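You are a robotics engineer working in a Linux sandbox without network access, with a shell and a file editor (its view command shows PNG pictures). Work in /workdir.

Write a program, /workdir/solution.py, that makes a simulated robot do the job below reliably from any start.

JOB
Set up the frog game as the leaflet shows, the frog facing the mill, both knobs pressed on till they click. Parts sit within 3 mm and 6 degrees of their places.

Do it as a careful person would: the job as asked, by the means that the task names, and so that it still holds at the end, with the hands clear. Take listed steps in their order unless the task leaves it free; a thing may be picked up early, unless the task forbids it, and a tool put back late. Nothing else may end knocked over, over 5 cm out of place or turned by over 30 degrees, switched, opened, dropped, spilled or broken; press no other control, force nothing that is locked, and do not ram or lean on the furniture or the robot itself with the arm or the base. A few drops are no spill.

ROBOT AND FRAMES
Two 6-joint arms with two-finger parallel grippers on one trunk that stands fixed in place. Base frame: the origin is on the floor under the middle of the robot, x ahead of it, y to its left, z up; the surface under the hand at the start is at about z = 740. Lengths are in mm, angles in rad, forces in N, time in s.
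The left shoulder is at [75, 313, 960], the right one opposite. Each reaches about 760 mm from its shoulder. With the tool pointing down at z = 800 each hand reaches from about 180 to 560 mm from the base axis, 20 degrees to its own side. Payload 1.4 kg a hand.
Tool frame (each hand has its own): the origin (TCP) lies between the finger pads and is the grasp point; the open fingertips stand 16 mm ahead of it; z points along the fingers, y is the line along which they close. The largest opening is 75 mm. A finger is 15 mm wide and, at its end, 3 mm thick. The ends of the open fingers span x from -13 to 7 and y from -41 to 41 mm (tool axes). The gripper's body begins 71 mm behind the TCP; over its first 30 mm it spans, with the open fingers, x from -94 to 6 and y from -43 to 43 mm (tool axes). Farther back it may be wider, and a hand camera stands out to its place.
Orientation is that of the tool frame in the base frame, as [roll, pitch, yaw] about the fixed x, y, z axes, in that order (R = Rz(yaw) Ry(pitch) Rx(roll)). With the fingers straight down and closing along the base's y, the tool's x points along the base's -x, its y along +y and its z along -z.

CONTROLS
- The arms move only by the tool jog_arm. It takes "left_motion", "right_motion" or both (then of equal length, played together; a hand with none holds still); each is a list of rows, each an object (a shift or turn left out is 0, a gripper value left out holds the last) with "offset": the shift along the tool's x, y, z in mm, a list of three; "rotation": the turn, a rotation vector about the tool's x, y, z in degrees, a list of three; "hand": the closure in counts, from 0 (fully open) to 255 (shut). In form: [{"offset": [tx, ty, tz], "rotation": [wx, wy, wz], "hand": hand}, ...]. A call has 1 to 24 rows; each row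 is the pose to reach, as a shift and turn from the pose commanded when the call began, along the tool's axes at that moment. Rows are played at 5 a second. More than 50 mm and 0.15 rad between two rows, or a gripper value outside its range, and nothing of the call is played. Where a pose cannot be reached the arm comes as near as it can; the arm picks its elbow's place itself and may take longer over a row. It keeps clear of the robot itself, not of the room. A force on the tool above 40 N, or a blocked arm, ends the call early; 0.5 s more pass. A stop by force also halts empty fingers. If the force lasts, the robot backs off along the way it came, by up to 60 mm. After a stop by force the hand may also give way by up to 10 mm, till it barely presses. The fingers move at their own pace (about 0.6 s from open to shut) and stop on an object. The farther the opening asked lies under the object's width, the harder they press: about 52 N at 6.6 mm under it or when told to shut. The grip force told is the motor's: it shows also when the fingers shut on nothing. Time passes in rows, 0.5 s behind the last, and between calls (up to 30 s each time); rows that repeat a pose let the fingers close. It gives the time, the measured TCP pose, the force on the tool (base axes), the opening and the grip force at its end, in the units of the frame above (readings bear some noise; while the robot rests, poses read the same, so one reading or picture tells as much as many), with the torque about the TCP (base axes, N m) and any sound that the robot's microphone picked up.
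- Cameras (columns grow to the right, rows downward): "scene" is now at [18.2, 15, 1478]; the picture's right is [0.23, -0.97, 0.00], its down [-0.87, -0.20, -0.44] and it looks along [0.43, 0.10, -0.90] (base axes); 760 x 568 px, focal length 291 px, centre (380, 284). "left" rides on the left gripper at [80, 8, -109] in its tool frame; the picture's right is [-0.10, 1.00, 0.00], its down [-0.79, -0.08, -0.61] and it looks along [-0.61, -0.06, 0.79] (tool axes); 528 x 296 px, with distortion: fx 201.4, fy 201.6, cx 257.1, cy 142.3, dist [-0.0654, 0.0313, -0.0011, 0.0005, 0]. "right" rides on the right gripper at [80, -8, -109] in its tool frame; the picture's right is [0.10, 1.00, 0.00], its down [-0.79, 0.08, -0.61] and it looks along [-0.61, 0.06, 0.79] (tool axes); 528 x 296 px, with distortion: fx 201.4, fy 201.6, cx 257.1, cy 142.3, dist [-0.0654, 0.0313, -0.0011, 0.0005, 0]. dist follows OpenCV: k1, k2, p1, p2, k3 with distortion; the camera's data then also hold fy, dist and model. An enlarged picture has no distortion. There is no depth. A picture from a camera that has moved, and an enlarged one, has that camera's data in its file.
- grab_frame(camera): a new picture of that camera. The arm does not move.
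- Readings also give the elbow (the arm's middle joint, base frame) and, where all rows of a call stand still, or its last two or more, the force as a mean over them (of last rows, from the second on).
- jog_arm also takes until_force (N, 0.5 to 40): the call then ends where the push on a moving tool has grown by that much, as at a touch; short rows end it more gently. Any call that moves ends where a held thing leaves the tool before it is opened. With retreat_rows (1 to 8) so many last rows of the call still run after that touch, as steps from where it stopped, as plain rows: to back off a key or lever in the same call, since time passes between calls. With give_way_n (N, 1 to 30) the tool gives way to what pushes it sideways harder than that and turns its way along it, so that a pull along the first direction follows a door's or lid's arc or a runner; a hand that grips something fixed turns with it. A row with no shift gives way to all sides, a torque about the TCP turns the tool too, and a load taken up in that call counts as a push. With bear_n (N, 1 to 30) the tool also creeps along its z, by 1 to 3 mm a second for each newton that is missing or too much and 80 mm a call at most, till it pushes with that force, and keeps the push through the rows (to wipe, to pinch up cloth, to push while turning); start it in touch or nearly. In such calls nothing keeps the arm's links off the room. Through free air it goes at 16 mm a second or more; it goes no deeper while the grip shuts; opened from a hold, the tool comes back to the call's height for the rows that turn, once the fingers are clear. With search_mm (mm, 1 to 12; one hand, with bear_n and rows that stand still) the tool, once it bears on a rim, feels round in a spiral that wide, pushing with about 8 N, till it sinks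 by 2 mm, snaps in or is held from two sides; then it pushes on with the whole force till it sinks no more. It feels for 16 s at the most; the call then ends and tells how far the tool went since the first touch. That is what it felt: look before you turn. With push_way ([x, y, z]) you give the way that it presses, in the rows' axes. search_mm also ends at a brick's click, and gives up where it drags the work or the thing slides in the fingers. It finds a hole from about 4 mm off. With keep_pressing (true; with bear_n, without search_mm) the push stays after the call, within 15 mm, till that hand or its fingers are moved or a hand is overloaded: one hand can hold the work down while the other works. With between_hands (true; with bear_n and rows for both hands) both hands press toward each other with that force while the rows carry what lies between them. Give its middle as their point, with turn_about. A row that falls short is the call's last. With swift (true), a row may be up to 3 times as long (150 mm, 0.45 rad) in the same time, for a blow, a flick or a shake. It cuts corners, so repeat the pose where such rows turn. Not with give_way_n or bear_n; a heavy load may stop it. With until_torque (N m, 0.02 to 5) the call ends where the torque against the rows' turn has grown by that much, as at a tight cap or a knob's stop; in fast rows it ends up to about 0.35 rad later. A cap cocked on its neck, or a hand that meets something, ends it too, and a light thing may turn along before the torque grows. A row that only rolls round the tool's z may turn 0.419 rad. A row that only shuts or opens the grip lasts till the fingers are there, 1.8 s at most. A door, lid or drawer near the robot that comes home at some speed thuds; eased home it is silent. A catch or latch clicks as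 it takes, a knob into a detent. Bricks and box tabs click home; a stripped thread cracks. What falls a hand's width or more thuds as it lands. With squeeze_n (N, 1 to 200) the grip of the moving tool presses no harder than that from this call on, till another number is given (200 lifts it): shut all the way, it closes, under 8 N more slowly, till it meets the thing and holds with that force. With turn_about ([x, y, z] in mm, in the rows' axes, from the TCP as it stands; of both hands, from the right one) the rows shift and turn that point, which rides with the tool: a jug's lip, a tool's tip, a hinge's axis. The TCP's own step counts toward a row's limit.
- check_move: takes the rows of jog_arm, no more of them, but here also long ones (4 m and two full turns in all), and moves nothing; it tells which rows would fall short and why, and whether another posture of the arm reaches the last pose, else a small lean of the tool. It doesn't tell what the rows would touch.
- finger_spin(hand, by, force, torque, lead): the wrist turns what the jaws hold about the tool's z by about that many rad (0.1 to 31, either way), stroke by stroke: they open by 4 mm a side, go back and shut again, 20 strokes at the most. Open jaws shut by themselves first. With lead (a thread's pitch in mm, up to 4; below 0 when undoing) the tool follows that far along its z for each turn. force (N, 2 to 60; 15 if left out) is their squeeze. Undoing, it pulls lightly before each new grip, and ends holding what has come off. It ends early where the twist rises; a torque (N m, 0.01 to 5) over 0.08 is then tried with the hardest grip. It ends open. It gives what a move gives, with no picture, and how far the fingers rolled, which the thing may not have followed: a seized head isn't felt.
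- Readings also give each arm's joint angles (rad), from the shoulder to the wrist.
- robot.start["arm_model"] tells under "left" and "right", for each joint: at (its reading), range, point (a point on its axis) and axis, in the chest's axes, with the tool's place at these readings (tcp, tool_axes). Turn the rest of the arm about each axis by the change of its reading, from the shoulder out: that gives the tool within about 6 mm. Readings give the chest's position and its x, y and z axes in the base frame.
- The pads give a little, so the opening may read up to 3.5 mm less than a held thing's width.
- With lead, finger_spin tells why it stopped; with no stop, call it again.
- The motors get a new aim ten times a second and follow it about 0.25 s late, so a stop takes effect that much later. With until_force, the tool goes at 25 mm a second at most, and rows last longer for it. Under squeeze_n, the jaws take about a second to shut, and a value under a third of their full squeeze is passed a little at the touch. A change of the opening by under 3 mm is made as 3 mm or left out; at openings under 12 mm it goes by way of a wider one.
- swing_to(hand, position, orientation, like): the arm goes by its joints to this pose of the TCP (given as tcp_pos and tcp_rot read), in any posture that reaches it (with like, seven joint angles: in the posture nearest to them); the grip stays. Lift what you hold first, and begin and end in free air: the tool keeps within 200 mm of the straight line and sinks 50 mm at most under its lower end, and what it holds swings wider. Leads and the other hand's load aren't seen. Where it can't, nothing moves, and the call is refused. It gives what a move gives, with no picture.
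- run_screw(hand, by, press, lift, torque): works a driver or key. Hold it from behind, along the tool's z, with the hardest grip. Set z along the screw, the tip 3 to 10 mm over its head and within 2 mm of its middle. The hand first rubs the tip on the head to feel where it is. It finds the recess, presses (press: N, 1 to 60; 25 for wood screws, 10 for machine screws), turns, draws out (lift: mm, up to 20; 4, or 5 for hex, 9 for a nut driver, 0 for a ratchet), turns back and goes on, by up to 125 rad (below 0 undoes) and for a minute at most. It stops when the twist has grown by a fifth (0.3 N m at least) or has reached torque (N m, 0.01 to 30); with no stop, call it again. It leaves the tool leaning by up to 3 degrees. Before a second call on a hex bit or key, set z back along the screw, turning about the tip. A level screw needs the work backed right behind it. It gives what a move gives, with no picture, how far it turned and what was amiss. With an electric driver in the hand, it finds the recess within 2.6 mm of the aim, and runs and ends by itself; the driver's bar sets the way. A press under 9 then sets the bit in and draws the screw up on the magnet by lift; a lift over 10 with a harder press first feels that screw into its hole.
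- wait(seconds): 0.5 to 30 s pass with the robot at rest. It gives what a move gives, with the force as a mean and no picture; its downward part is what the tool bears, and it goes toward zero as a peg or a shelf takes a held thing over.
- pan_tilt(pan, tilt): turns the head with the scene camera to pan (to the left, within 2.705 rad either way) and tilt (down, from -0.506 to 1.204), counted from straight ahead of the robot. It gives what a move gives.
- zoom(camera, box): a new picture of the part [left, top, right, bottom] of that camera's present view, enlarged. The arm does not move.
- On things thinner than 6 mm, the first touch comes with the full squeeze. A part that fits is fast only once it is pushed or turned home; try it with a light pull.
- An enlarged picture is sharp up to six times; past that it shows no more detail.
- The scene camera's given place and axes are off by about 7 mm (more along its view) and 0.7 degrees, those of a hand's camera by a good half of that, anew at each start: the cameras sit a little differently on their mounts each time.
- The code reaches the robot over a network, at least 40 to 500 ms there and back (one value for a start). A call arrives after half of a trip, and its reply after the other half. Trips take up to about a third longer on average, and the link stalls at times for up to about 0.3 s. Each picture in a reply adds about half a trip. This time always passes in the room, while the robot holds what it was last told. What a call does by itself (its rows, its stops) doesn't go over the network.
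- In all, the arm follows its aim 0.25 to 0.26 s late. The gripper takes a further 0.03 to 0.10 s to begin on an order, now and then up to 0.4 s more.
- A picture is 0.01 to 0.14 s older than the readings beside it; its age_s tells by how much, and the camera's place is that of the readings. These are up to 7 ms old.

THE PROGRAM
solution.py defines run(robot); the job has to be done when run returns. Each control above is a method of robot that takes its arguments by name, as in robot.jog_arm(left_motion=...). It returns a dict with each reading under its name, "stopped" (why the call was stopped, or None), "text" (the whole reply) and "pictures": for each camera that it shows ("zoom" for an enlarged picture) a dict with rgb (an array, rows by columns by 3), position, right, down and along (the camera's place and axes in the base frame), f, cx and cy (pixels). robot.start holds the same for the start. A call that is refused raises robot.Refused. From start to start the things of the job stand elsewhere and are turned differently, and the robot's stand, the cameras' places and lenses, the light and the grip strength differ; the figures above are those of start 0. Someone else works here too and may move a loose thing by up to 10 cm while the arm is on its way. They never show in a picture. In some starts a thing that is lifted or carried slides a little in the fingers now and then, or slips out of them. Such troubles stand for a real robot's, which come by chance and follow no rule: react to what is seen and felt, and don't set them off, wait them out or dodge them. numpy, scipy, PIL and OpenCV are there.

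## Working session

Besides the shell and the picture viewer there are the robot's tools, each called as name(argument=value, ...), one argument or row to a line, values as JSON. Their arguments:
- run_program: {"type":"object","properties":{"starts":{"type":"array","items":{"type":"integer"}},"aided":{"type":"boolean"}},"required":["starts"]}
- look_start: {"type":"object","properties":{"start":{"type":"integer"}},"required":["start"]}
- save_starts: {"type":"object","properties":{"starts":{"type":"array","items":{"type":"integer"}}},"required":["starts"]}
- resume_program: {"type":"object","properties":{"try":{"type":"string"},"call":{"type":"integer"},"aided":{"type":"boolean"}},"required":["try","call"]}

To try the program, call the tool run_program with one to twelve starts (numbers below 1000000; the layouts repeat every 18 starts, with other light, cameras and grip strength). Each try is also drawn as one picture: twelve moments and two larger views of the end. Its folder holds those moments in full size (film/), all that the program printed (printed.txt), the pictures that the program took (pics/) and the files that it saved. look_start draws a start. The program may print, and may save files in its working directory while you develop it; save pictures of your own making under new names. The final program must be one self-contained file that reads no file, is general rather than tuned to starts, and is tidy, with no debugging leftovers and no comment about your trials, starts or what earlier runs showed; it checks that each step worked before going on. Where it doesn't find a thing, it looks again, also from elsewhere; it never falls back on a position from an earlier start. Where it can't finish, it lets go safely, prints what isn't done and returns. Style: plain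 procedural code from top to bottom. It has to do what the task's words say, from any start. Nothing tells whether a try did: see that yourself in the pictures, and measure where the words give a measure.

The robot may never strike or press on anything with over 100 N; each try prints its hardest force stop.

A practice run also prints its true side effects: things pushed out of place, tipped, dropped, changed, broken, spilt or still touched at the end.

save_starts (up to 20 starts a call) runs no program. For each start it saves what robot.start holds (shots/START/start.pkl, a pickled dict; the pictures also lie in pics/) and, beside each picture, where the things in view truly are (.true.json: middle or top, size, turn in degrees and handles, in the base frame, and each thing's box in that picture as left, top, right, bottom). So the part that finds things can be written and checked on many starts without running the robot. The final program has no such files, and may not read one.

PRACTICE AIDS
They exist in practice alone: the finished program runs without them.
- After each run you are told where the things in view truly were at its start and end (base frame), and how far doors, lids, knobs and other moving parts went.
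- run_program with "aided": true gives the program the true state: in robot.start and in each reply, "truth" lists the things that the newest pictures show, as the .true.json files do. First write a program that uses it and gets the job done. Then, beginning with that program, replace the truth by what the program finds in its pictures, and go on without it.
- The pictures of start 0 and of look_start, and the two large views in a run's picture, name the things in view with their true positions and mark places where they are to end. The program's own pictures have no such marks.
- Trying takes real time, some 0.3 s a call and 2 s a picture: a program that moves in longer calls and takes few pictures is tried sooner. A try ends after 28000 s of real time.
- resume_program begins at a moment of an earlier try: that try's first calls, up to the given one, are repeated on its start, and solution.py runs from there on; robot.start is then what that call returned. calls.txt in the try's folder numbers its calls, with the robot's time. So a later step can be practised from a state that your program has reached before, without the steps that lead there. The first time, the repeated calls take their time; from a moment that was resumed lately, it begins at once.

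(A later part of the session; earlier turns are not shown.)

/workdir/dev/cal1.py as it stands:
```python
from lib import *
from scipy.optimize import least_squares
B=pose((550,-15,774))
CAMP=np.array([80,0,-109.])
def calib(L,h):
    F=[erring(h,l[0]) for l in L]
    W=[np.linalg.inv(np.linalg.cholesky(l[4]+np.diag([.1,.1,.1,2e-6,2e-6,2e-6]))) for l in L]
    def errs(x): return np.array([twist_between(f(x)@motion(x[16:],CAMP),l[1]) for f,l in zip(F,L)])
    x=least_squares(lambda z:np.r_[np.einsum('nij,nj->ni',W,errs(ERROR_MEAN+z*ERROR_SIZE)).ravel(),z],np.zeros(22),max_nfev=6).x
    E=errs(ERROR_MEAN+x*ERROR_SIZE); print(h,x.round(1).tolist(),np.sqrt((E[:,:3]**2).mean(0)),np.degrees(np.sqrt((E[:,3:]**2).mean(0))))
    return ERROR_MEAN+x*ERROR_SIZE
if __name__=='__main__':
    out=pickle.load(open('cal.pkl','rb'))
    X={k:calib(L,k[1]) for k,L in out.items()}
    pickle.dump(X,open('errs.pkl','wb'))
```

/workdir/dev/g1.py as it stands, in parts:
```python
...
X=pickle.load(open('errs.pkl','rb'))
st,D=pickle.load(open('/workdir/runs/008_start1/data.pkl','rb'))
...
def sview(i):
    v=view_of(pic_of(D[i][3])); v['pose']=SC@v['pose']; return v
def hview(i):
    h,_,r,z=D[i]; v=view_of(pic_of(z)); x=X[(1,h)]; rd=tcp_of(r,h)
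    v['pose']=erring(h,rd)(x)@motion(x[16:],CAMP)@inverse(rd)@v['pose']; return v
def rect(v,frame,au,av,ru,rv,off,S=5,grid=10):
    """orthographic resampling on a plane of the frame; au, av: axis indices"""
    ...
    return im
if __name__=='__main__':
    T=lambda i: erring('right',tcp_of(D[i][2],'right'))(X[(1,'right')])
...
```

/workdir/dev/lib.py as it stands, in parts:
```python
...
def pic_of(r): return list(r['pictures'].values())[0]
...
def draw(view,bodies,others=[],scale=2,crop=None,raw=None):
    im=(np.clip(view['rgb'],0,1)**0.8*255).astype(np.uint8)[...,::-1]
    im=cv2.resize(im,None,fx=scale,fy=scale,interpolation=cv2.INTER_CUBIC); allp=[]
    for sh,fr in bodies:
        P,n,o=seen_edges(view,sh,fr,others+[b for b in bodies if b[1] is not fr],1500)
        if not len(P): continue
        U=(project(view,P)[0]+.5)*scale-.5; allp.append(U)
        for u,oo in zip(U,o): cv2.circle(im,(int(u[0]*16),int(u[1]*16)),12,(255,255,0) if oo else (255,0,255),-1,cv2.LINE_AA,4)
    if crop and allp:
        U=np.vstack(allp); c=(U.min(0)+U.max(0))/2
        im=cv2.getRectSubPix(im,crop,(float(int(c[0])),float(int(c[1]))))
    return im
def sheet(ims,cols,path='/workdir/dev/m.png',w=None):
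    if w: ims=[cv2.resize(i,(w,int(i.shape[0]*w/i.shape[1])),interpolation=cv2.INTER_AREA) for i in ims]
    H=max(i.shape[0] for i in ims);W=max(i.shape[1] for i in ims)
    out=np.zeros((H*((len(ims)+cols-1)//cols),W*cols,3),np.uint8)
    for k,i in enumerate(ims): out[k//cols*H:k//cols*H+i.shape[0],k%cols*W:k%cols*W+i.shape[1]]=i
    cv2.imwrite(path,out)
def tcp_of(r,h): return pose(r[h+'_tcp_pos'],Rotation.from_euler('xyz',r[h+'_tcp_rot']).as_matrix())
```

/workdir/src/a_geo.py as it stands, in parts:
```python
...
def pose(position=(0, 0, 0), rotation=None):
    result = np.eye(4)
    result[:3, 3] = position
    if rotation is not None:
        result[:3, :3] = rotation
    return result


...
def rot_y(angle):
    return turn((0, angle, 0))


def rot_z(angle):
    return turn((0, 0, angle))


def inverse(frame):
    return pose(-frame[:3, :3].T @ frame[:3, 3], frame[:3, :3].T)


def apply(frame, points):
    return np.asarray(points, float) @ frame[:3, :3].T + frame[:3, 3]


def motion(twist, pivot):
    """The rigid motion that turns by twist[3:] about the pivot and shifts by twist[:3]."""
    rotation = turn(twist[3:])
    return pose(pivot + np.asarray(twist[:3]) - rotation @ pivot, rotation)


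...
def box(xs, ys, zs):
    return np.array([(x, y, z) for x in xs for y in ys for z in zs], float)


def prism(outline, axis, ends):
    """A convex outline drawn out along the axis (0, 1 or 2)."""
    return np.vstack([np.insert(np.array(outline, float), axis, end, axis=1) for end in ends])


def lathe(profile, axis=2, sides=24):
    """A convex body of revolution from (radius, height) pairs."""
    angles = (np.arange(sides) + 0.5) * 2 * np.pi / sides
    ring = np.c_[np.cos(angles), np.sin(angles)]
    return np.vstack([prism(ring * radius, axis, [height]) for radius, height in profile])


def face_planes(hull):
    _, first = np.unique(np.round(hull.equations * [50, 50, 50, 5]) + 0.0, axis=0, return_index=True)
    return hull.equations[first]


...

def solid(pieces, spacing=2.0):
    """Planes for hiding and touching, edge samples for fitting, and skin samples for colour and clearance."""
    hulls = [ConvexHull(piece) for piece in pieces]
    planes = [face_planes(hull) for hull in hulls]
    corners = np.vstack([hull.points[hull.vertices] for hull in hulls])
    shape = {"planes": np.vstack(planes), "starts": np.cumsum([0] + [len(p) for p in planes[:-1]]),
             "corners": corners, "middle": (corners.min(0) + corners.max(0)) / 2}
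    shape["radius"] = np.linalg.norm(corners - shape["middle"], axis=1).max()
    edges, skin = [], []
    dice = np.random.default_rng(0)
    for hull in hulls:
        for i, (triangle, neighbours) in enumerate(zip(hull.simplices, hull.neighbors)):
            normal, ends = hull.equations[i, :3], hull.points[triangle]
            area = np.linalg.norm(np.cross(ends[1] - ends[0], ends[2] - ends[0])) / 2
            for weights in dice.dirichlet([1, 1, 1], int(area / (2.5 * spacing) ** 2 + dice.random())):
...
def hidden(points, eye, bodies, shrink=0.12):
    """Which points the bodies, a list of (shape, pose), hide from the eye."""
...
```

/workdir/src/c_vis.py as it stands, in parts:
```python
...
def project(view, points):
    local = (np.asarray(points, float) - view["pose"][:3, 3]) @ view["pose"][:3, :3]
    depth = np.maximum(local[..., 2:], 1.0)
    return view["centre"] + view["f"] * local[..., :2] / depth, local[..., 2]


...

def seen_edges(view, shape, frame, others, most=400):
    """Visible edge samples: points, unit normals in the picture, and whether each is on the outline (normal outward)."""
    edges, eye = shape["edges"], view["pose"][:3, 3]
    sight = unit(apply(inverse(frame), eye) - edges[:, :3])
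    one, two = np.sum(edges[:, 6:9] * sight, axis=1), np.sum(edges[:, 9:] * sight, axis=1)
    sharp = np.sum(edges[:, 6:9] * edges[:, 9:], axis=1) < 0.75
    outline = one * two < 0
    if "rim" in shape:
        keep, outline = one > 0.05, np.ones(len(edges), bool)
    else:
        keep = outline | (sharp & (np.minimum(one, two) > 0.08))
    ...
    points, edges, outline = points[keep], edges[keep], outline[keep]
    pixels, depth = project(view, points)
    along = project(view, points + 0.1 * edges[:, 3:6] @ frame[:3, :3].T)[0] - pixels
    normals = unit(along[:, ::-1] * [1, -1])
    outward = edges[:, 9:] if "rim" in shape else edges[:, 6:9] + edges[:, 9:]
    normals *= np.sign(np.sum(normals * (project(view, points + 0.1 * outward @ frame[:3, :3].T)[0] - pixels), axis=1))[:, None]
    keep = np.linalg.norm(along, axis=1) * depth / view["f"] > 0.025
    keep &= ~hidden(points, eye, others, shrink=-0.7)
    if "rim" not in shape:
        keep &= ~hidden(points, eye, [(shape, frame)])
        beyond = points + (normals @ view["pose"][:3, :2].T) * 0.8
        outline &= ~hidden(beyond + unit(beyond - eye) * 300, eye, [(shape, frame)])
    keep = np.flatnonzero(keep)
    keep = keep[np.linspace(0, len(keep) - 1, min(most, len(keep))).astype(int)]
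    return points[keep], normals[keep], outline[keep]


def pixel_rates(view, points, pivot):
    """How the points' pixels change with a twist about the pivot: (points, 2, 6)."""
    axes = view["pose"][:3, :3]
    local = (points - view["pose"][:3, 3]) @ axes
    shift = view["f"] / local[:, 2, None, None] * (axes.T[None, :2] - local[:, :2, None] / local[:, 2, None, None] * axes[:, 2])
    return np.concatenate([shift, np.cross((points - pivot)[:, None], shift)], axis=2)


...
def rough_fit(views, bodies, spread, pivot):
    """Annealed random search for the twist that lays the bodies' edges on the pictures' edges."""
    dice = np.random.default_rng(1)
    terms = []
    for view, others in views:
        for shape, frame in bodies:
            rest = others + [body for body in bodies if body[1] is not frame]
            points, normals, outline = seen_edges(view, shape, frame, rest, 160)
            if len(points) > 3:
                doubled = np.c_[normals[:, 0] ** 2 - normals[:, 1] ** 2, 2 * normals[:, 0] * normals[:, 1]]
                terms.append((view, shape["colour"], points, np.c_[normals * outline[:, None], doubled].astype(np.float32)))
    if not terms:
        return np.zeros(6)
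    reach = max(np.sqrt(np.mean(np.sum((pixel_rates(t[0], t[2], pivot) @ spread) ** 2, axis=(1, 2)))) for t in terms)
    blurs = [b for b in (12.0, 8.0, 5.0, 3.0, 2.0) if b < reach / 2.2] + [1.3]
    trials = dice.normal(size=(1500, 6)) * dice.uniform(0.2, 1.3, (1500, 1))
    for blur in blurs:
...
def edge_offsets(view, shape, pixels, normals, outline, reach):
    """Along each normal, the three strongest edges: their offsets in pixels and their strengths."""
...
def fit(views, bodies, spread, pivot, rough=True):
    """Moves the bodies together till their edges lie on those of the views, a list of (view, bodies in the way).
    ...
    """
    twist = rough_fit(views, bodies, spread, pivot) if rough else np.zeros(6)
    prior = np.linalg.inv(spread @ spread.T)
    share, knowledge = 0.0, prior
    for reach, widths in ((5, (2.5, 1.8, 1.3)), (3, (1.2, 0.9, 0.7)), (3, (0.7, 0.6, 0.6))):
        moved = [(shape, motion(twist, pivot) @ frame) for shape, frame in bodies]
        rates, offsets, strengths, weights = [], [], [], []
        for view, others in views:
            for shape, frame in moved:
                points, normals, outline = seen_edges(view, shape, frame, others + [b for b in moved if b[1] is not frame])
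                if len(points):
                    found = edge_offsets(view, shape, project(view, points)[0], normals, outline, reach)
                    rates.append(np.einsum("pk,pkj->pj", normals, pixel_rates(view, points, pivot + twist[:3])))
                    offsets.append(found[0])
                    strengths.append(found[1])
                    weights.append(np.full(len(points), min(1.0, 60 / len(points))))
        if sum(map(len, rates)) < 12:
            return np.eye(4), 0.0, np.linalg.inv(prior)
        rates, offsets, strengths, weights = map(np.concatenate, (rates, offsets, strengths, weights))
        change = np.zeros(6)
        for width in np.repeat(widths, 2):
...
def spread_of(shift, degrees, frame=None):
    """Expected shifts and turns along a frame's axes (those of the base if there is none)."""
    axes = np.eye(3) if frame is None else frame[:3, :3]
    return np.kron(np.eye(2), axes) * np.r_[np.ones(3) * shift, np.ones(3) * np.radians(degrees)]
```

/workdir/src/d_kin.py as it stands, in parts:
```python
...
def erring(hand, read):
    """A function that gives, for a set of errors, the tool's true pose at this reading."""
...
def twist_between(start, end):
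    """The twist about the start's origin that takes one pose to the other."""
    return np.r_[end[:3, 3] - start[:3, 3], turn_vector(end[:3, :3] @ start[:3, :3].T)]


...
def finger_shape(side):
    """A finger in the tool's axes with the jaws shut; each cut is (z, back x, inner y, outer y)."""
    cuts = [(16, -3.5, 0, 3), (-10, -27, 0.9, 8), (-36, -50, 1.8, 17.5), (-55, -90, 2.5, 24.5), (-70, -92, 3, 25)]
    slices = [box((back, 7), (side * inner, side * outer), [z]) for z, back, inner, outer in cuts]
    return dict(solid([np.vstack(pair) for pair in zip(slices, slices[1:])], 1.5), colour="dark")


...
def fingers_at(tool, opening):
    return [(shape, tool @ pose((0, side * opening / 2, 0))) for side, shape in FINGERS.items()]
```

View /workdir/dev/m.png

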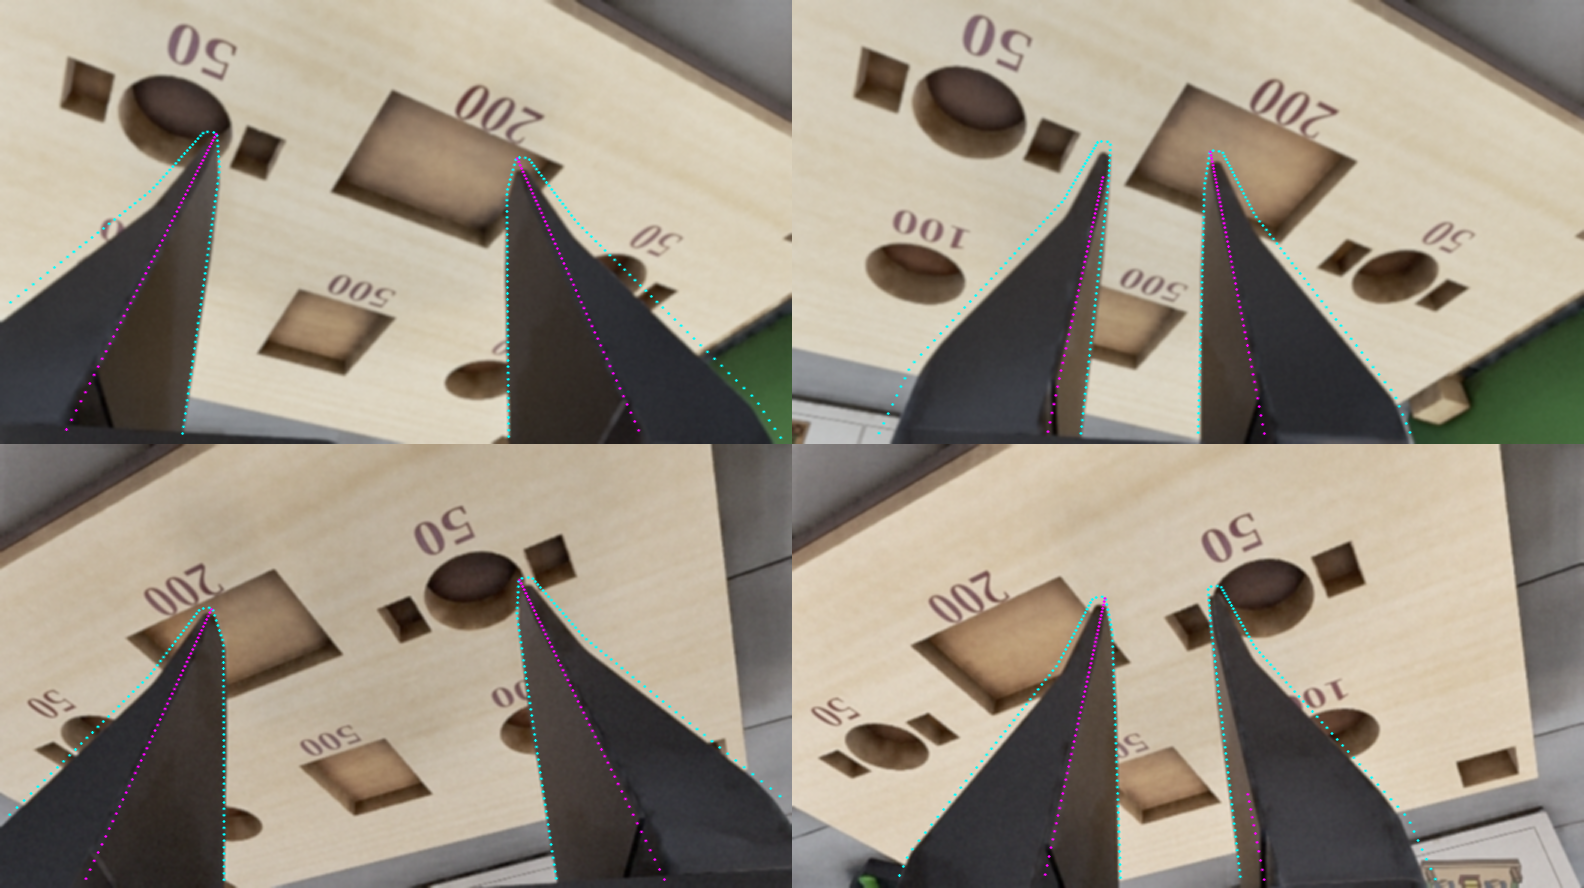

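```bash
cd /workdir/dev; cat > g3.py <<'EOF'
from g1 import *
def crop(i): 
    im=pic_of(D[i][3])['rgb'][::-1,::-1,::-1]; return cv2.resize(im[:,116:412],None,fx=1.3,fy=1.3,interpolation=cv2.INTER_CUBIC)
sheet([crop(i) for i in (22,26,28,32,36,38,42,48,58,73,77,81)],4)
EOF
python3 g3.py
```

```text
(no output)
```

View /workdir/dev/m.png

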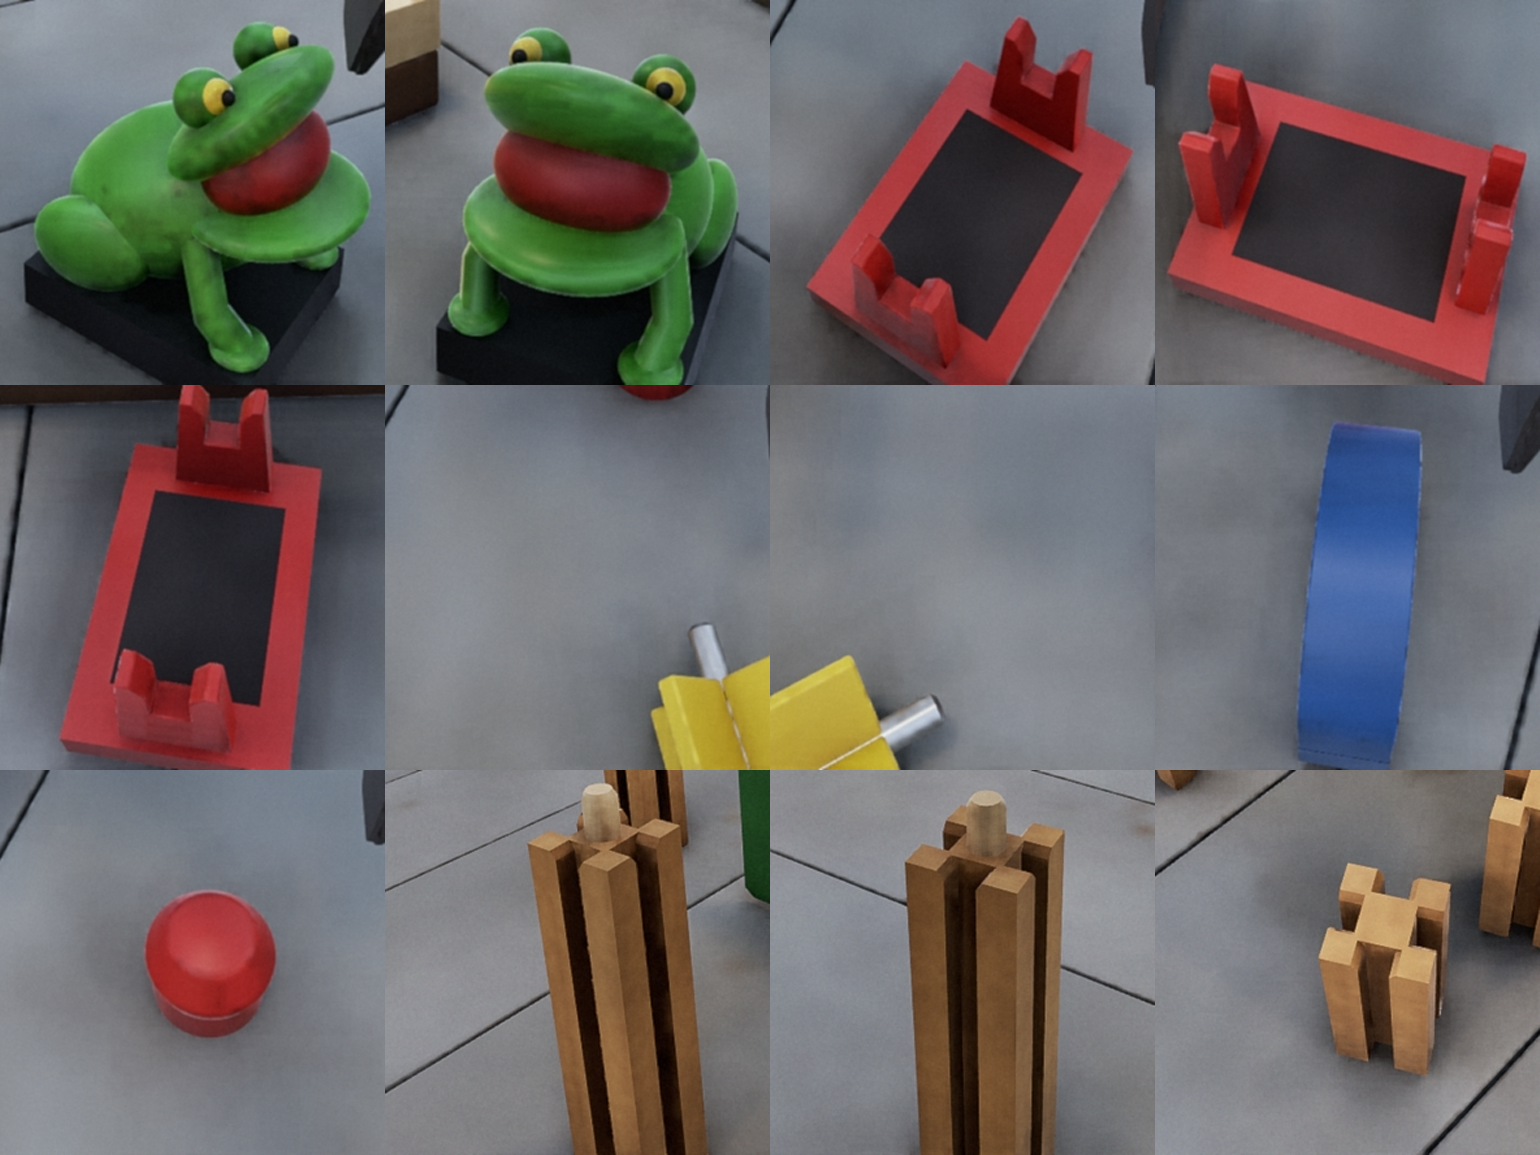

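```bash
cd /workdir/dev; cat > g4.py <<'EOF'
from g1 import *
P=lambda x,y,yaw: pose((x,y,740),rot_z(np.radians(yaw+90)))
mill=P(512,-231,-101); br=P(506,-380,-76); tall=P(612,429,-84); short=P(496,443,-58); knob=P(409,-313,-106); wheel=P(401,-246,-55)
S=6
ims=[rect(hview(32),mill,0,1,(-32,32),(-38,38),10,S),
 rect(hview(36),mill,0,2,(-32,32),(-16,60),24,S),
 rect(sview(2),mill,1,2,(-32,32),(-16,60),-11,S),
 rect(sview(4),br,1,2,(-34,34),(-16,60),-9,S),
 rect(hview(81),short,0,1,(-16,16),(-19,19),58,2*S,2),
 rect(hview(77),tall,1,2,(-16,16),(76,114),-12,2*S,2),
 rect(hview(77),tall,0,2,(-16,16),(76,114),0,2*S,2),
 rect(sview(3),wheel,0,1,(-32,32),(-38,38),13.5,S)]
sheet(ims,4)
print(apply(inverse(tall),hview(77)['pose'][:3,3]),apply(inverse(mill),hview(36)['pose'][:3,3]))
EOF
python3 g4.py
```

```text
[-137.16  -68.59  199.41] [ 16.96 -66.73 201.12]
```

View /workdir/dev/m.png

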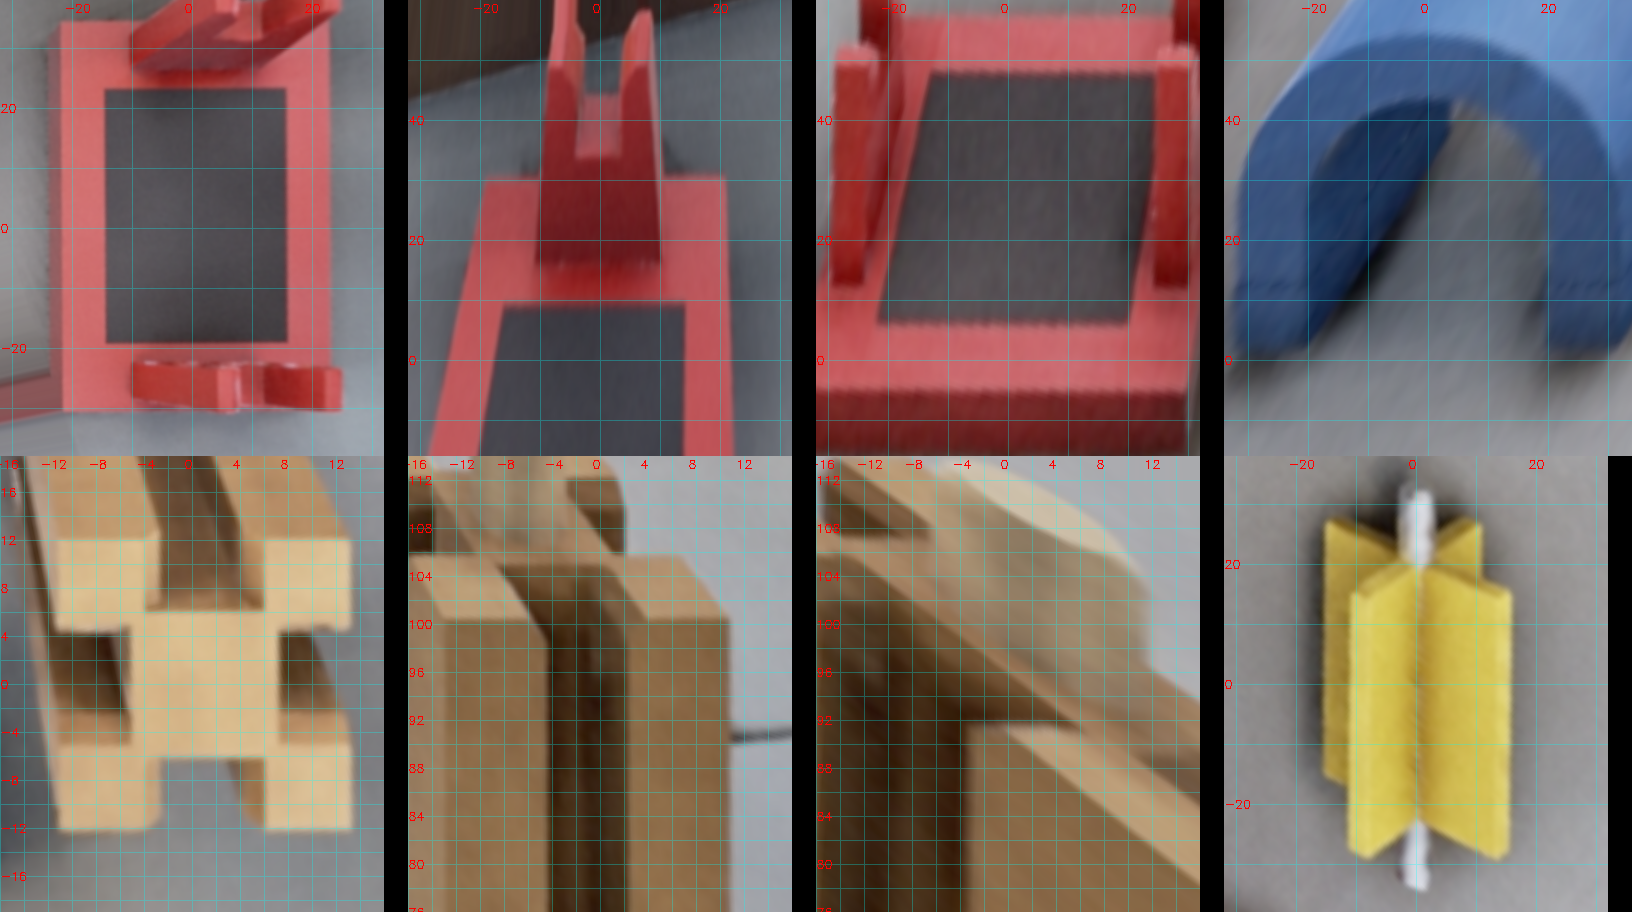

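```bash
cd /workdir/dev; cat > g5.py <<'EOF'
from g1 import *
idx=[(i,d[1]) for i,d in enumerate(D) if d[1] in('side_wide','back_wide')]
print([(i,n,hview(i)['pose'][:3,3].round()) for i,n in idx])
I=pose((540,0,745))
a=rect(sview(9),I,0,2,(-145,145),(-10,105),313,4)
b=rect(sview(8),I,0,2,(-145,145),(-10,105),213,4)
c=rect(sview(8),pose((540,0,0)),1,0,(150,350),(-75,75),765,3)
sheet([a,b,c],1)
EOF
python3 g5.py
```

```text
[(88, 'side_wide', array([517., 310., 983.])), (89, 'side_wide', array([458., 277., 979.])), (90, 'side_wide', array([414., 223., 968.])), (91, 'side_wide', array([447., 155., 981.])), (92, 'side_wide', array([504., 133., 992.])), (93, 'back_wide', array([522., 388., 988.])), (94, 'back_wide', array([461., 377., 976.])), (95, 'back_wide', array([436., 325., 975.])), (96, 'back_wide', array([451., 260., 978.])), (97, 'back_wide', array([505., 238., 988.]))]
```

View /workdir/dev/m.png

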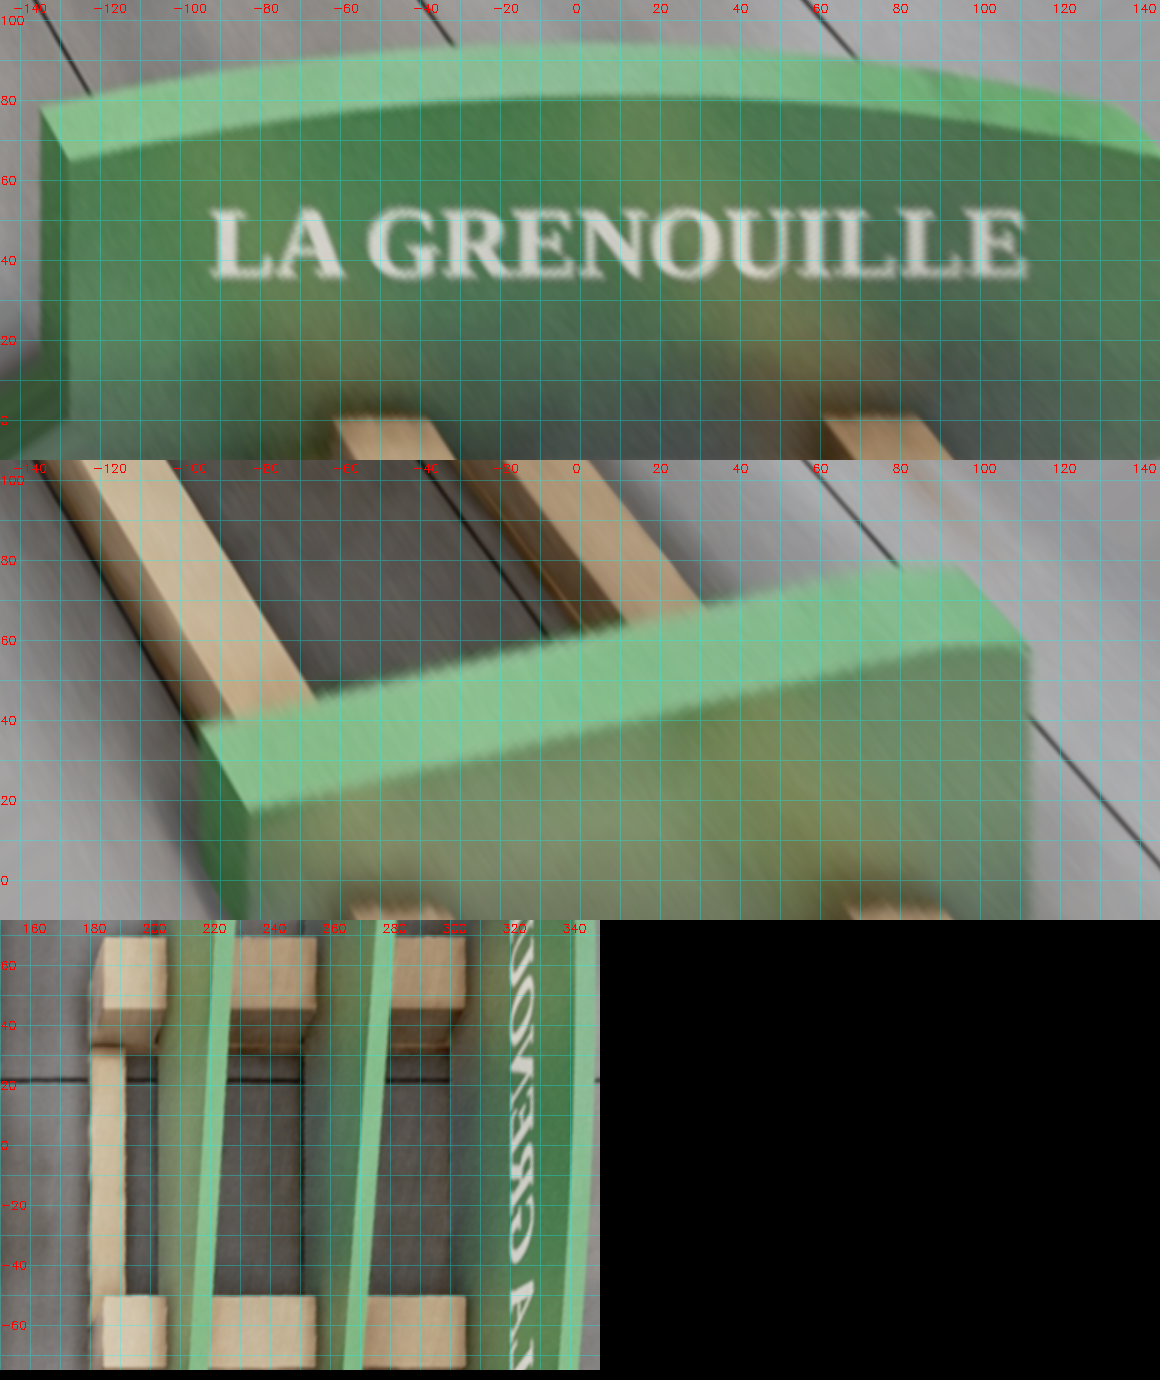

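```bash
cd /workdir; python3 - <<'EOF'
s=open('src/c_vis.py').read()
s=s.replace('''def seen_edges(view, shape, frame, others, most=400):
    """Visible edge samples: points, unit normals in the picture, and whether each is on the outline (normal outward)."""
    edges, eye''','''def seen_edges(view, bodies, index, others, most=400):
    """One body's visible edge samples: points, outward normals in the picture, and whether each is on the outline."""
    shape, frame = bodies[index]
    edges, eye''')
s=s.replace('''    if "rim" not in shape:
        keep &= ~hidden(points, eye, [(shape, frame)])
''','''    keep &= ~hidden(points, eye, [body for body in bodies if "rim" not in body[0]])
    if "rim" not in shape:
''')
s=s.replace('''        for shape, frame in bodies:
            rest = others + [body for body in bodies if body[1] is not frame]
            points, normals, outline = seen_edges(view, shape, frame, rest, 160)
''','''        for index, (shape, _) in enumerate(bodies):
            points, normals, outline = seen_edges(view, bodies, index, others, 160)
''')
s=s.replace('''            for shape, frame in moved:
                points, normals, outline = seen_edges(view, shape, frame, others + [b for b in moved if b[1] is not frame])
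''','''            for index, (shape, _) in enumerate(moved):
                points, normals, outline = seen_edges(view, moved, index, others)
''')
open('src/c_vis.py','w').write(s)
s=open('dev/lib.py').read()
s=s.replace('''    for sh,fr in bodies:
        P,n,o=seen_edges(view,sh,fr,others+[b for b in bodies if b[1] is not fr],1500)''','''    for k in range(len(bodies)):
        P,n,o=seen_edges(view,bodies,k,others,1500)''')
open('dev/lib.py','w').write(s)
s=open('src/a_geo.py').read()
s=s.replace('def solid(pieces, spacing=2.0):','def solid(pieces, spacing=2.0, colour="dark"):').replace('''"corners": corners, "middle": (corners.min(0) + corners.max(0)) / 2}''','''"corners": corners, "middle": (corners.min(0) + corners.max(0)) / 2, "colour": colour}''')
s=s.replace('''def face_planes(hull):''','''def ellipsoid(centre, radii, pitch=0.0, sides=14):
    latitudes = np.linspace(-1.35, 1.35, sides // 2)
    ball = lathe(np.c_[np.cos(latitudes), np.sin(latitudes)], sides=sides) * (1 + 3 / sides ** 2)
    return apply(pose(centre, rot_y(pitch)), ball * radii)


def mirrored(piece, axis=1):
    return [piece, piece * np.where(np.arange(3) == axis, -1, 1)]


def face_planes(hull):''')
open('src/a_geo.py','w').write(s)
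s=open('src/d_kin.py').read()
s=s.replace('''dict(solid([np.vstack(pair) for pair in zip(slices, slices[1:])], 1.5), colour="dark")''','''solid([np.vstack(pair) for pair in zip(slices, slices[1:])], 1.5)''')
open('src/d_kin.py','w').write(s)
EOF
cat > dev/sf.py <<'EOF'
from g1 import *
from scipy.spatial import cKDTree
def mill(p):
    base=box((-22,22),(-32,32),(0,p['h']))
    low=prism([(-p['w0'],p['h']),(p['w0'],p['h']),(p['w1'],p['sb']),(-p['w1'],p['sb'])],1,(p['y0'],p['y1']))
    prong=prism([(p['s'],p['sb']),(p['w1'],p['sb']),(p['w2'],46),(p['s2'],46),(p['s'],p['zc'])],1,(p['y0'],p['y1']))
    return [solid([base]+mirrored(low)+[q for r in mirrored(prong,0) for q in mirrored(r)],1.5,'red'),solid([box((-p['px'],p['px']),(-p['py'],p['py']),(p['h'],p['h']+.2))],1.5)]
def post(p):
    h=p['h']; bar=np.vstack([box((p['g'],12),(p['g'],12),(0,h-p['c'])),box((p['g2'],12),(p['g2'],12),[h])])
    out=[solid([box((-p['k'],p['k']),(-p['k'],p['k']),(0,h))]+[q for r in mirrored(bar,0) for q in mirrored(r)],2,'brown')]
    if 'r' in p: out.append(solid([lathe([(p['r'],h),(p['r'],p['z1']),(p['r2'],109)],sides=16)],1,'pale'))
    return out
def bridge(p):
    a=np.linspace(0,np.pi,17); c=54-p['R']
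    seg=[prism([(r*np.cos(t),c+r*np.sin(t)) for r in (p['r'],p['R']) for t in (u,w)],0,(-p['t'],p['t'])) for u,w in zip(a,a[1:])]
    return [solid(seg+mirrored(box((-p['t'],p['t']),(p['r'],p['R']),(0,c))),2,'blue')]
def knob(p):
    return [solid([lathe([(p['r0'],0),(p['r0'],p['h0'])]),lathe([(p['r1'],p['h0']),(p['r2'],p['h2']),(p['r3'],p['h3']),(p['r4'],29)])],1.5,'red')]
def wheel(p):
    pl=box((-p['R'],p['R']),(-p['L'],p['L']),(-p['t'],p['t']))
    return [solid([pl@rot_y(a).T+(0,0,p['z']) for a in (np.pi/4,-np.pi/4)],1.5,'yellow'),solid([lathe([(p['r'],-33),(p['r'],33)],1,12)+(0,0,p['z'])],1.5,'none')]
def frog(p):
    E=lambda n,sides=16: ellipsoid((p[n+'x'],p.get(n+'y',0),p[n+'z']),(p[n+'a'],p[n+'b'],p[n+'c']),p.get(n+'p',0)/30,sides)
    ring=lathe([(p['lr'],0)],sides=8)
    leg=np.vstack([ring+(p['l0x'],p['l0y'],32),ring+(p['l1x'],p['l1y'],p['h'])])
    return [solid([E('B'),E('U'),E('L')]+mirrored(E('E',10))+mirrored(E('H',12))+mirrored(leg),2,'green'),solid([box((-26,26),(-22,22),(0,p['h']))],1.5),solid([E('M',12)],2,'red')]
P=lambda x,y,yaw: pose((x,y,740),rot_z(np.radians(yaw+90)))
def e(n,*v): return {n+k:x for k,x in zip('xyzabcp',v) if x is not None}
J={'mill':(mill,dict(h=12,w0=10.5,w1=9.8,w2=9,sb=30,s=3.7,s2=6,zc=41,y0=24,y1=30,px=15,py=21),P(512,-231,-101),[2,28,30,32,34,36]),
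 'tall':(post,dict(h=100,g=3.6,g2=5,c=2.5,k=6,r=4,z1=107,r2=3.3),P(612,429,-84),[6,73,75,77]),
 'short':(post,dict(h=58,g=3.6,g2=5,c=2.5,k=6),P(496,443,-58),[7,79,81,83,85,87]),
 'bridge':(bridge,dict(R=32,r=20,t=9),P(506,-380,-76),[4,48,50,52,54,56]),
 'knob':(knob,dict(r0=11.5,h0=15,r1=12,r2=13.5,h2=19,r3=12,h3=25,r4=8),P(409,-313,-106),[5,58,60,62,64,66]),
 'wheel':(wheel,dict(R=17.5,L=21,t=1.5,r=2.5,z=13.5),P(401,-246,-55),[3]),
 'frog':(frog,{**e('B',4,None,29,25,18,17,12),**e('U',-18,None,55,17,19,5,12),**e('L',-19,None,35,17,19,4,0),**e('M',-18,None,44,11,15,8),**e('E',-14,12,61,6,6,6),**e('H',12,16,19,13,7,10),**dict(h=10,lr=3.5,l0x=-12,l0y=16,l1x=-20,l1y=17)},P(649,-259,-64)@pose((5,0,0)),[1,22,24,26])}
def refine(name,iters=5,ps=1.5):
    make,p,F,ids=J[name]; p=dict(p); V=[sview(i) if D[i][0]=='scene' else hview(i) for i in ids]; keys=list(p); p0=np.array(list(p.values()),float)
    OT=[[] if D[i][0]=='scene' else fingers_at(erring(D[i][0],tcp_of(D[i][2],D[i][0]))(X[(1,D[i][0])]),75) for i in ids]
    sh=make(p); Fs=[]
    for v,o in zip(V,OT): Fs.append(fit([(v,o)],[(s,F) for s in sh],spread_of(1.2,(.2,.2,1)),F[:3,3])[0]@F)
    for it in range(iters):
        sh=make(p); alts=[make({**p,k:p[k]+.15}) for k in keys]; n=len(keys); A=[];b=[];w=[]
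        for j,(v,o) in enumerate(zip(V,OT)):
            bodies=[(s,Fs[j]) for s in sh]
            for k,s in enumerate(sh):
                Pt,nr,ol=seen_edges(v,bodies,k,o,700)
                if not len(Pt): continue
                U=project(v,Pt)[0]; reach=max(3,(10 if name=='frog' else 6)-it); off,stn=edge_offsets(v,s,U,nr,ol,reach)
                sc=stn*np.exp(-.5*(off/(reach/2))**2); best=sc.argmax(1); off=off[np.arange(len(U)),best]; sc=sc.max(1)
                a=np.zeros((len(U),n+6*len(V))); a[:,n+6*j:n+6*j+6]=np.einsum('pk,pkj->pj',nr,pixel_rates(v,Pt,F[:3,3]))
                loc=apply(inverse(Fs[j]),Pt); e0=s['edges'][cKDTree(s['edges'][:,:3]).query(loc)[1]]
                feat=lambda E: np.c_[E[:,:3],8*(E[:,6:9]+E[:,9:])]
                for m,al in enumerate(alts):
                    E=al[k]['edges']; e1=E[cKDTree(feat(E)).query(feat(e0))[1]]; d=e1[:,:3]-e0[:,:3]; d-=e1[:,3:6]*np.sum(d*e1[:,3:6],1,keepdims=True)
                    d[np.linalg.norm(d,axis=1)>.3]=0
                    a[:,m]=np.sum((project(v,apply(Fs[j],loc+d))[0]-U)*nr,1)/.15
                A.append(a);b.append(off);w.append(sc)
        A=np.vstack(A);b=np.concatenate(b);w=np.concatenate(w)*.3
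        Ps=np.r_[np.full(n,ps),np.tile([1,1,.5,.003,.003,.01],len(V))]
        cur=np.r_[np.array(list(p.values()))-p0,np.concatenate([twist_between(F,f) for f in Fs])]
        x=np.zeros(A.shape[1])
        for _ in range(5):
            ww=w/(1+((b-A@x)/1.)**2); x=np.linalg.solve(A.T@(A*ww[:,None])+np.diag(Ps**-2.),A.T@(ww*b)-cur/Ps**2)
        for m,k in enumerate(keys): p[k]+=x[m]
        Fs=[motion(x[n+6*j:n+6*j+6],F[:3,3])@f for j,f in enumerate(Fs)]
    sh=make(p); print(name,{k:round(float(x),1) for k,x in p.items()},[round(fit([(v,o)],[(s,f) for s in sh],spread_of(.5,.3),F[:3,3],False)[1],2) for v,o,f in zip(V,OT,Fs)])
    return [draw(v,[(s,f) for s in sh],o,1.5 if D[i][0]!='scene' else 2.5,(400,440)) for v,o,f,i in zip(V,OT,Fs,ids)]
if __name__=='__main__':
    ims=[]
    for n in sys.argv[1:]:
        r=refine(n,9 if n=='frog' else 5,3 if n=='frog' else 1.5); ims+=r if n=='frog' else r[:1]+r[-1:] if n in('mill','tall','knob') else r[:1]
    sheet(ims,4)
EOF
cd dev; time python3 sf.py frog mill tall knob short bridge wheel
```

```text
frog {'Bx': 2.3, 'Bz': 28.1, 'Ba': 25.1, 'Bb': 19.2, 'Bc': 16.6, 'Bp': 11.1, 'Ux': -16.8, 'Uz': 55.3, 'Ua': 14.6, 'Ub': 20.0, 'Uc': 4.7, 'Up': 10.4, 'Lx': -17.5, 'Lz': 34.7, 'La': 17.9, 'Lb': 19.4, 'Lc': 0.1, 'Lp': 1.6, 'Mx': -16.2, 'Mz': 43.5, 'Ma': 10.6, 'Mb': 15.4, 'Mc': 8.1, 'Ex': -10.4, 'Ey': 11.5, 'Ez': 59.8, 'Ea': 7.3, 'Eb': 5.4, 'Ec': 4.6, 'Hx': 13.7, 'Hy': 16.6, 'Hz': 18.5, 'Ha': 13.1, 'Hb': 6.3, 'Hc': 9.3, 'h': 11.0, 'lr': 3.9, 'l0x': -10.8, 'l0y': 16.1, 'l1x': -19.3, 'l1y': 18.0} [np.float64(0.66), np.float64(0.49), np.float64(0.56), np.float64(0.48)]
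mill {'h': 12.2, 'w0': 10.9, 'w1': 9.5, 'w2': 8.4, 'sb': 30.9, 's': 3.7, 's2': 6.1, 'zc': 41.6, 'y0': 24.1, 'y1': 29.9, 'px': 15.0, 'py': 20.9} [np.float64(0.9), np.float64(0.9), np.float64(0.89), np.float64(0.86), np.float64(0.88), np.float64(0.86)]
tall {'h': 100.0, 'g': 3.4, 'g2': 4.9, 'c': 2.2, 'k': 6.1, 'r': 4.0, 'z1': 107.0, 'r2': 4.2} [np.float64(0.86), np.float64(0.89), np.float64(0.87), np.float64(0.88)]
knob {'r0': 12.0, 'h0': 15.4, 'r1': 12.5, 'r2': 13.6, 'h2': 19.4, 'r3': 12.3, 'h3': 23.3, 'r4': 8.9} [np.float64(0.76), np.float64(0.78), np.float64(0.74), np.float64(0.75), np.float64(0.74), np.float64(0.75)]
short {'h': 59.5, 'g': 3.4, 'g2': 4.9, 'c': 2.1, 'k': 6.1} [np.float64(0.91), np.float64(0.91), np.float64(0.91), np.float64(0.87), np.float64(0.91), np.float64(0.9)]
bridge {'R': 32.3, 'r': 20.4, 't': 8.9} [np.float64(0.87), np.float64(0.83), np.float64(0.87), np.float64(0.77), np.float64(0.84), np.float64(0.81)]
wheel {'R': 16.7, 'L': 21.3, 't': 1.9, 'r': 1.8, 'z': 13.4} [np.float64(0.78)]
real	1m14.848s
user	2m0.737s
sys	0m0.791s
```

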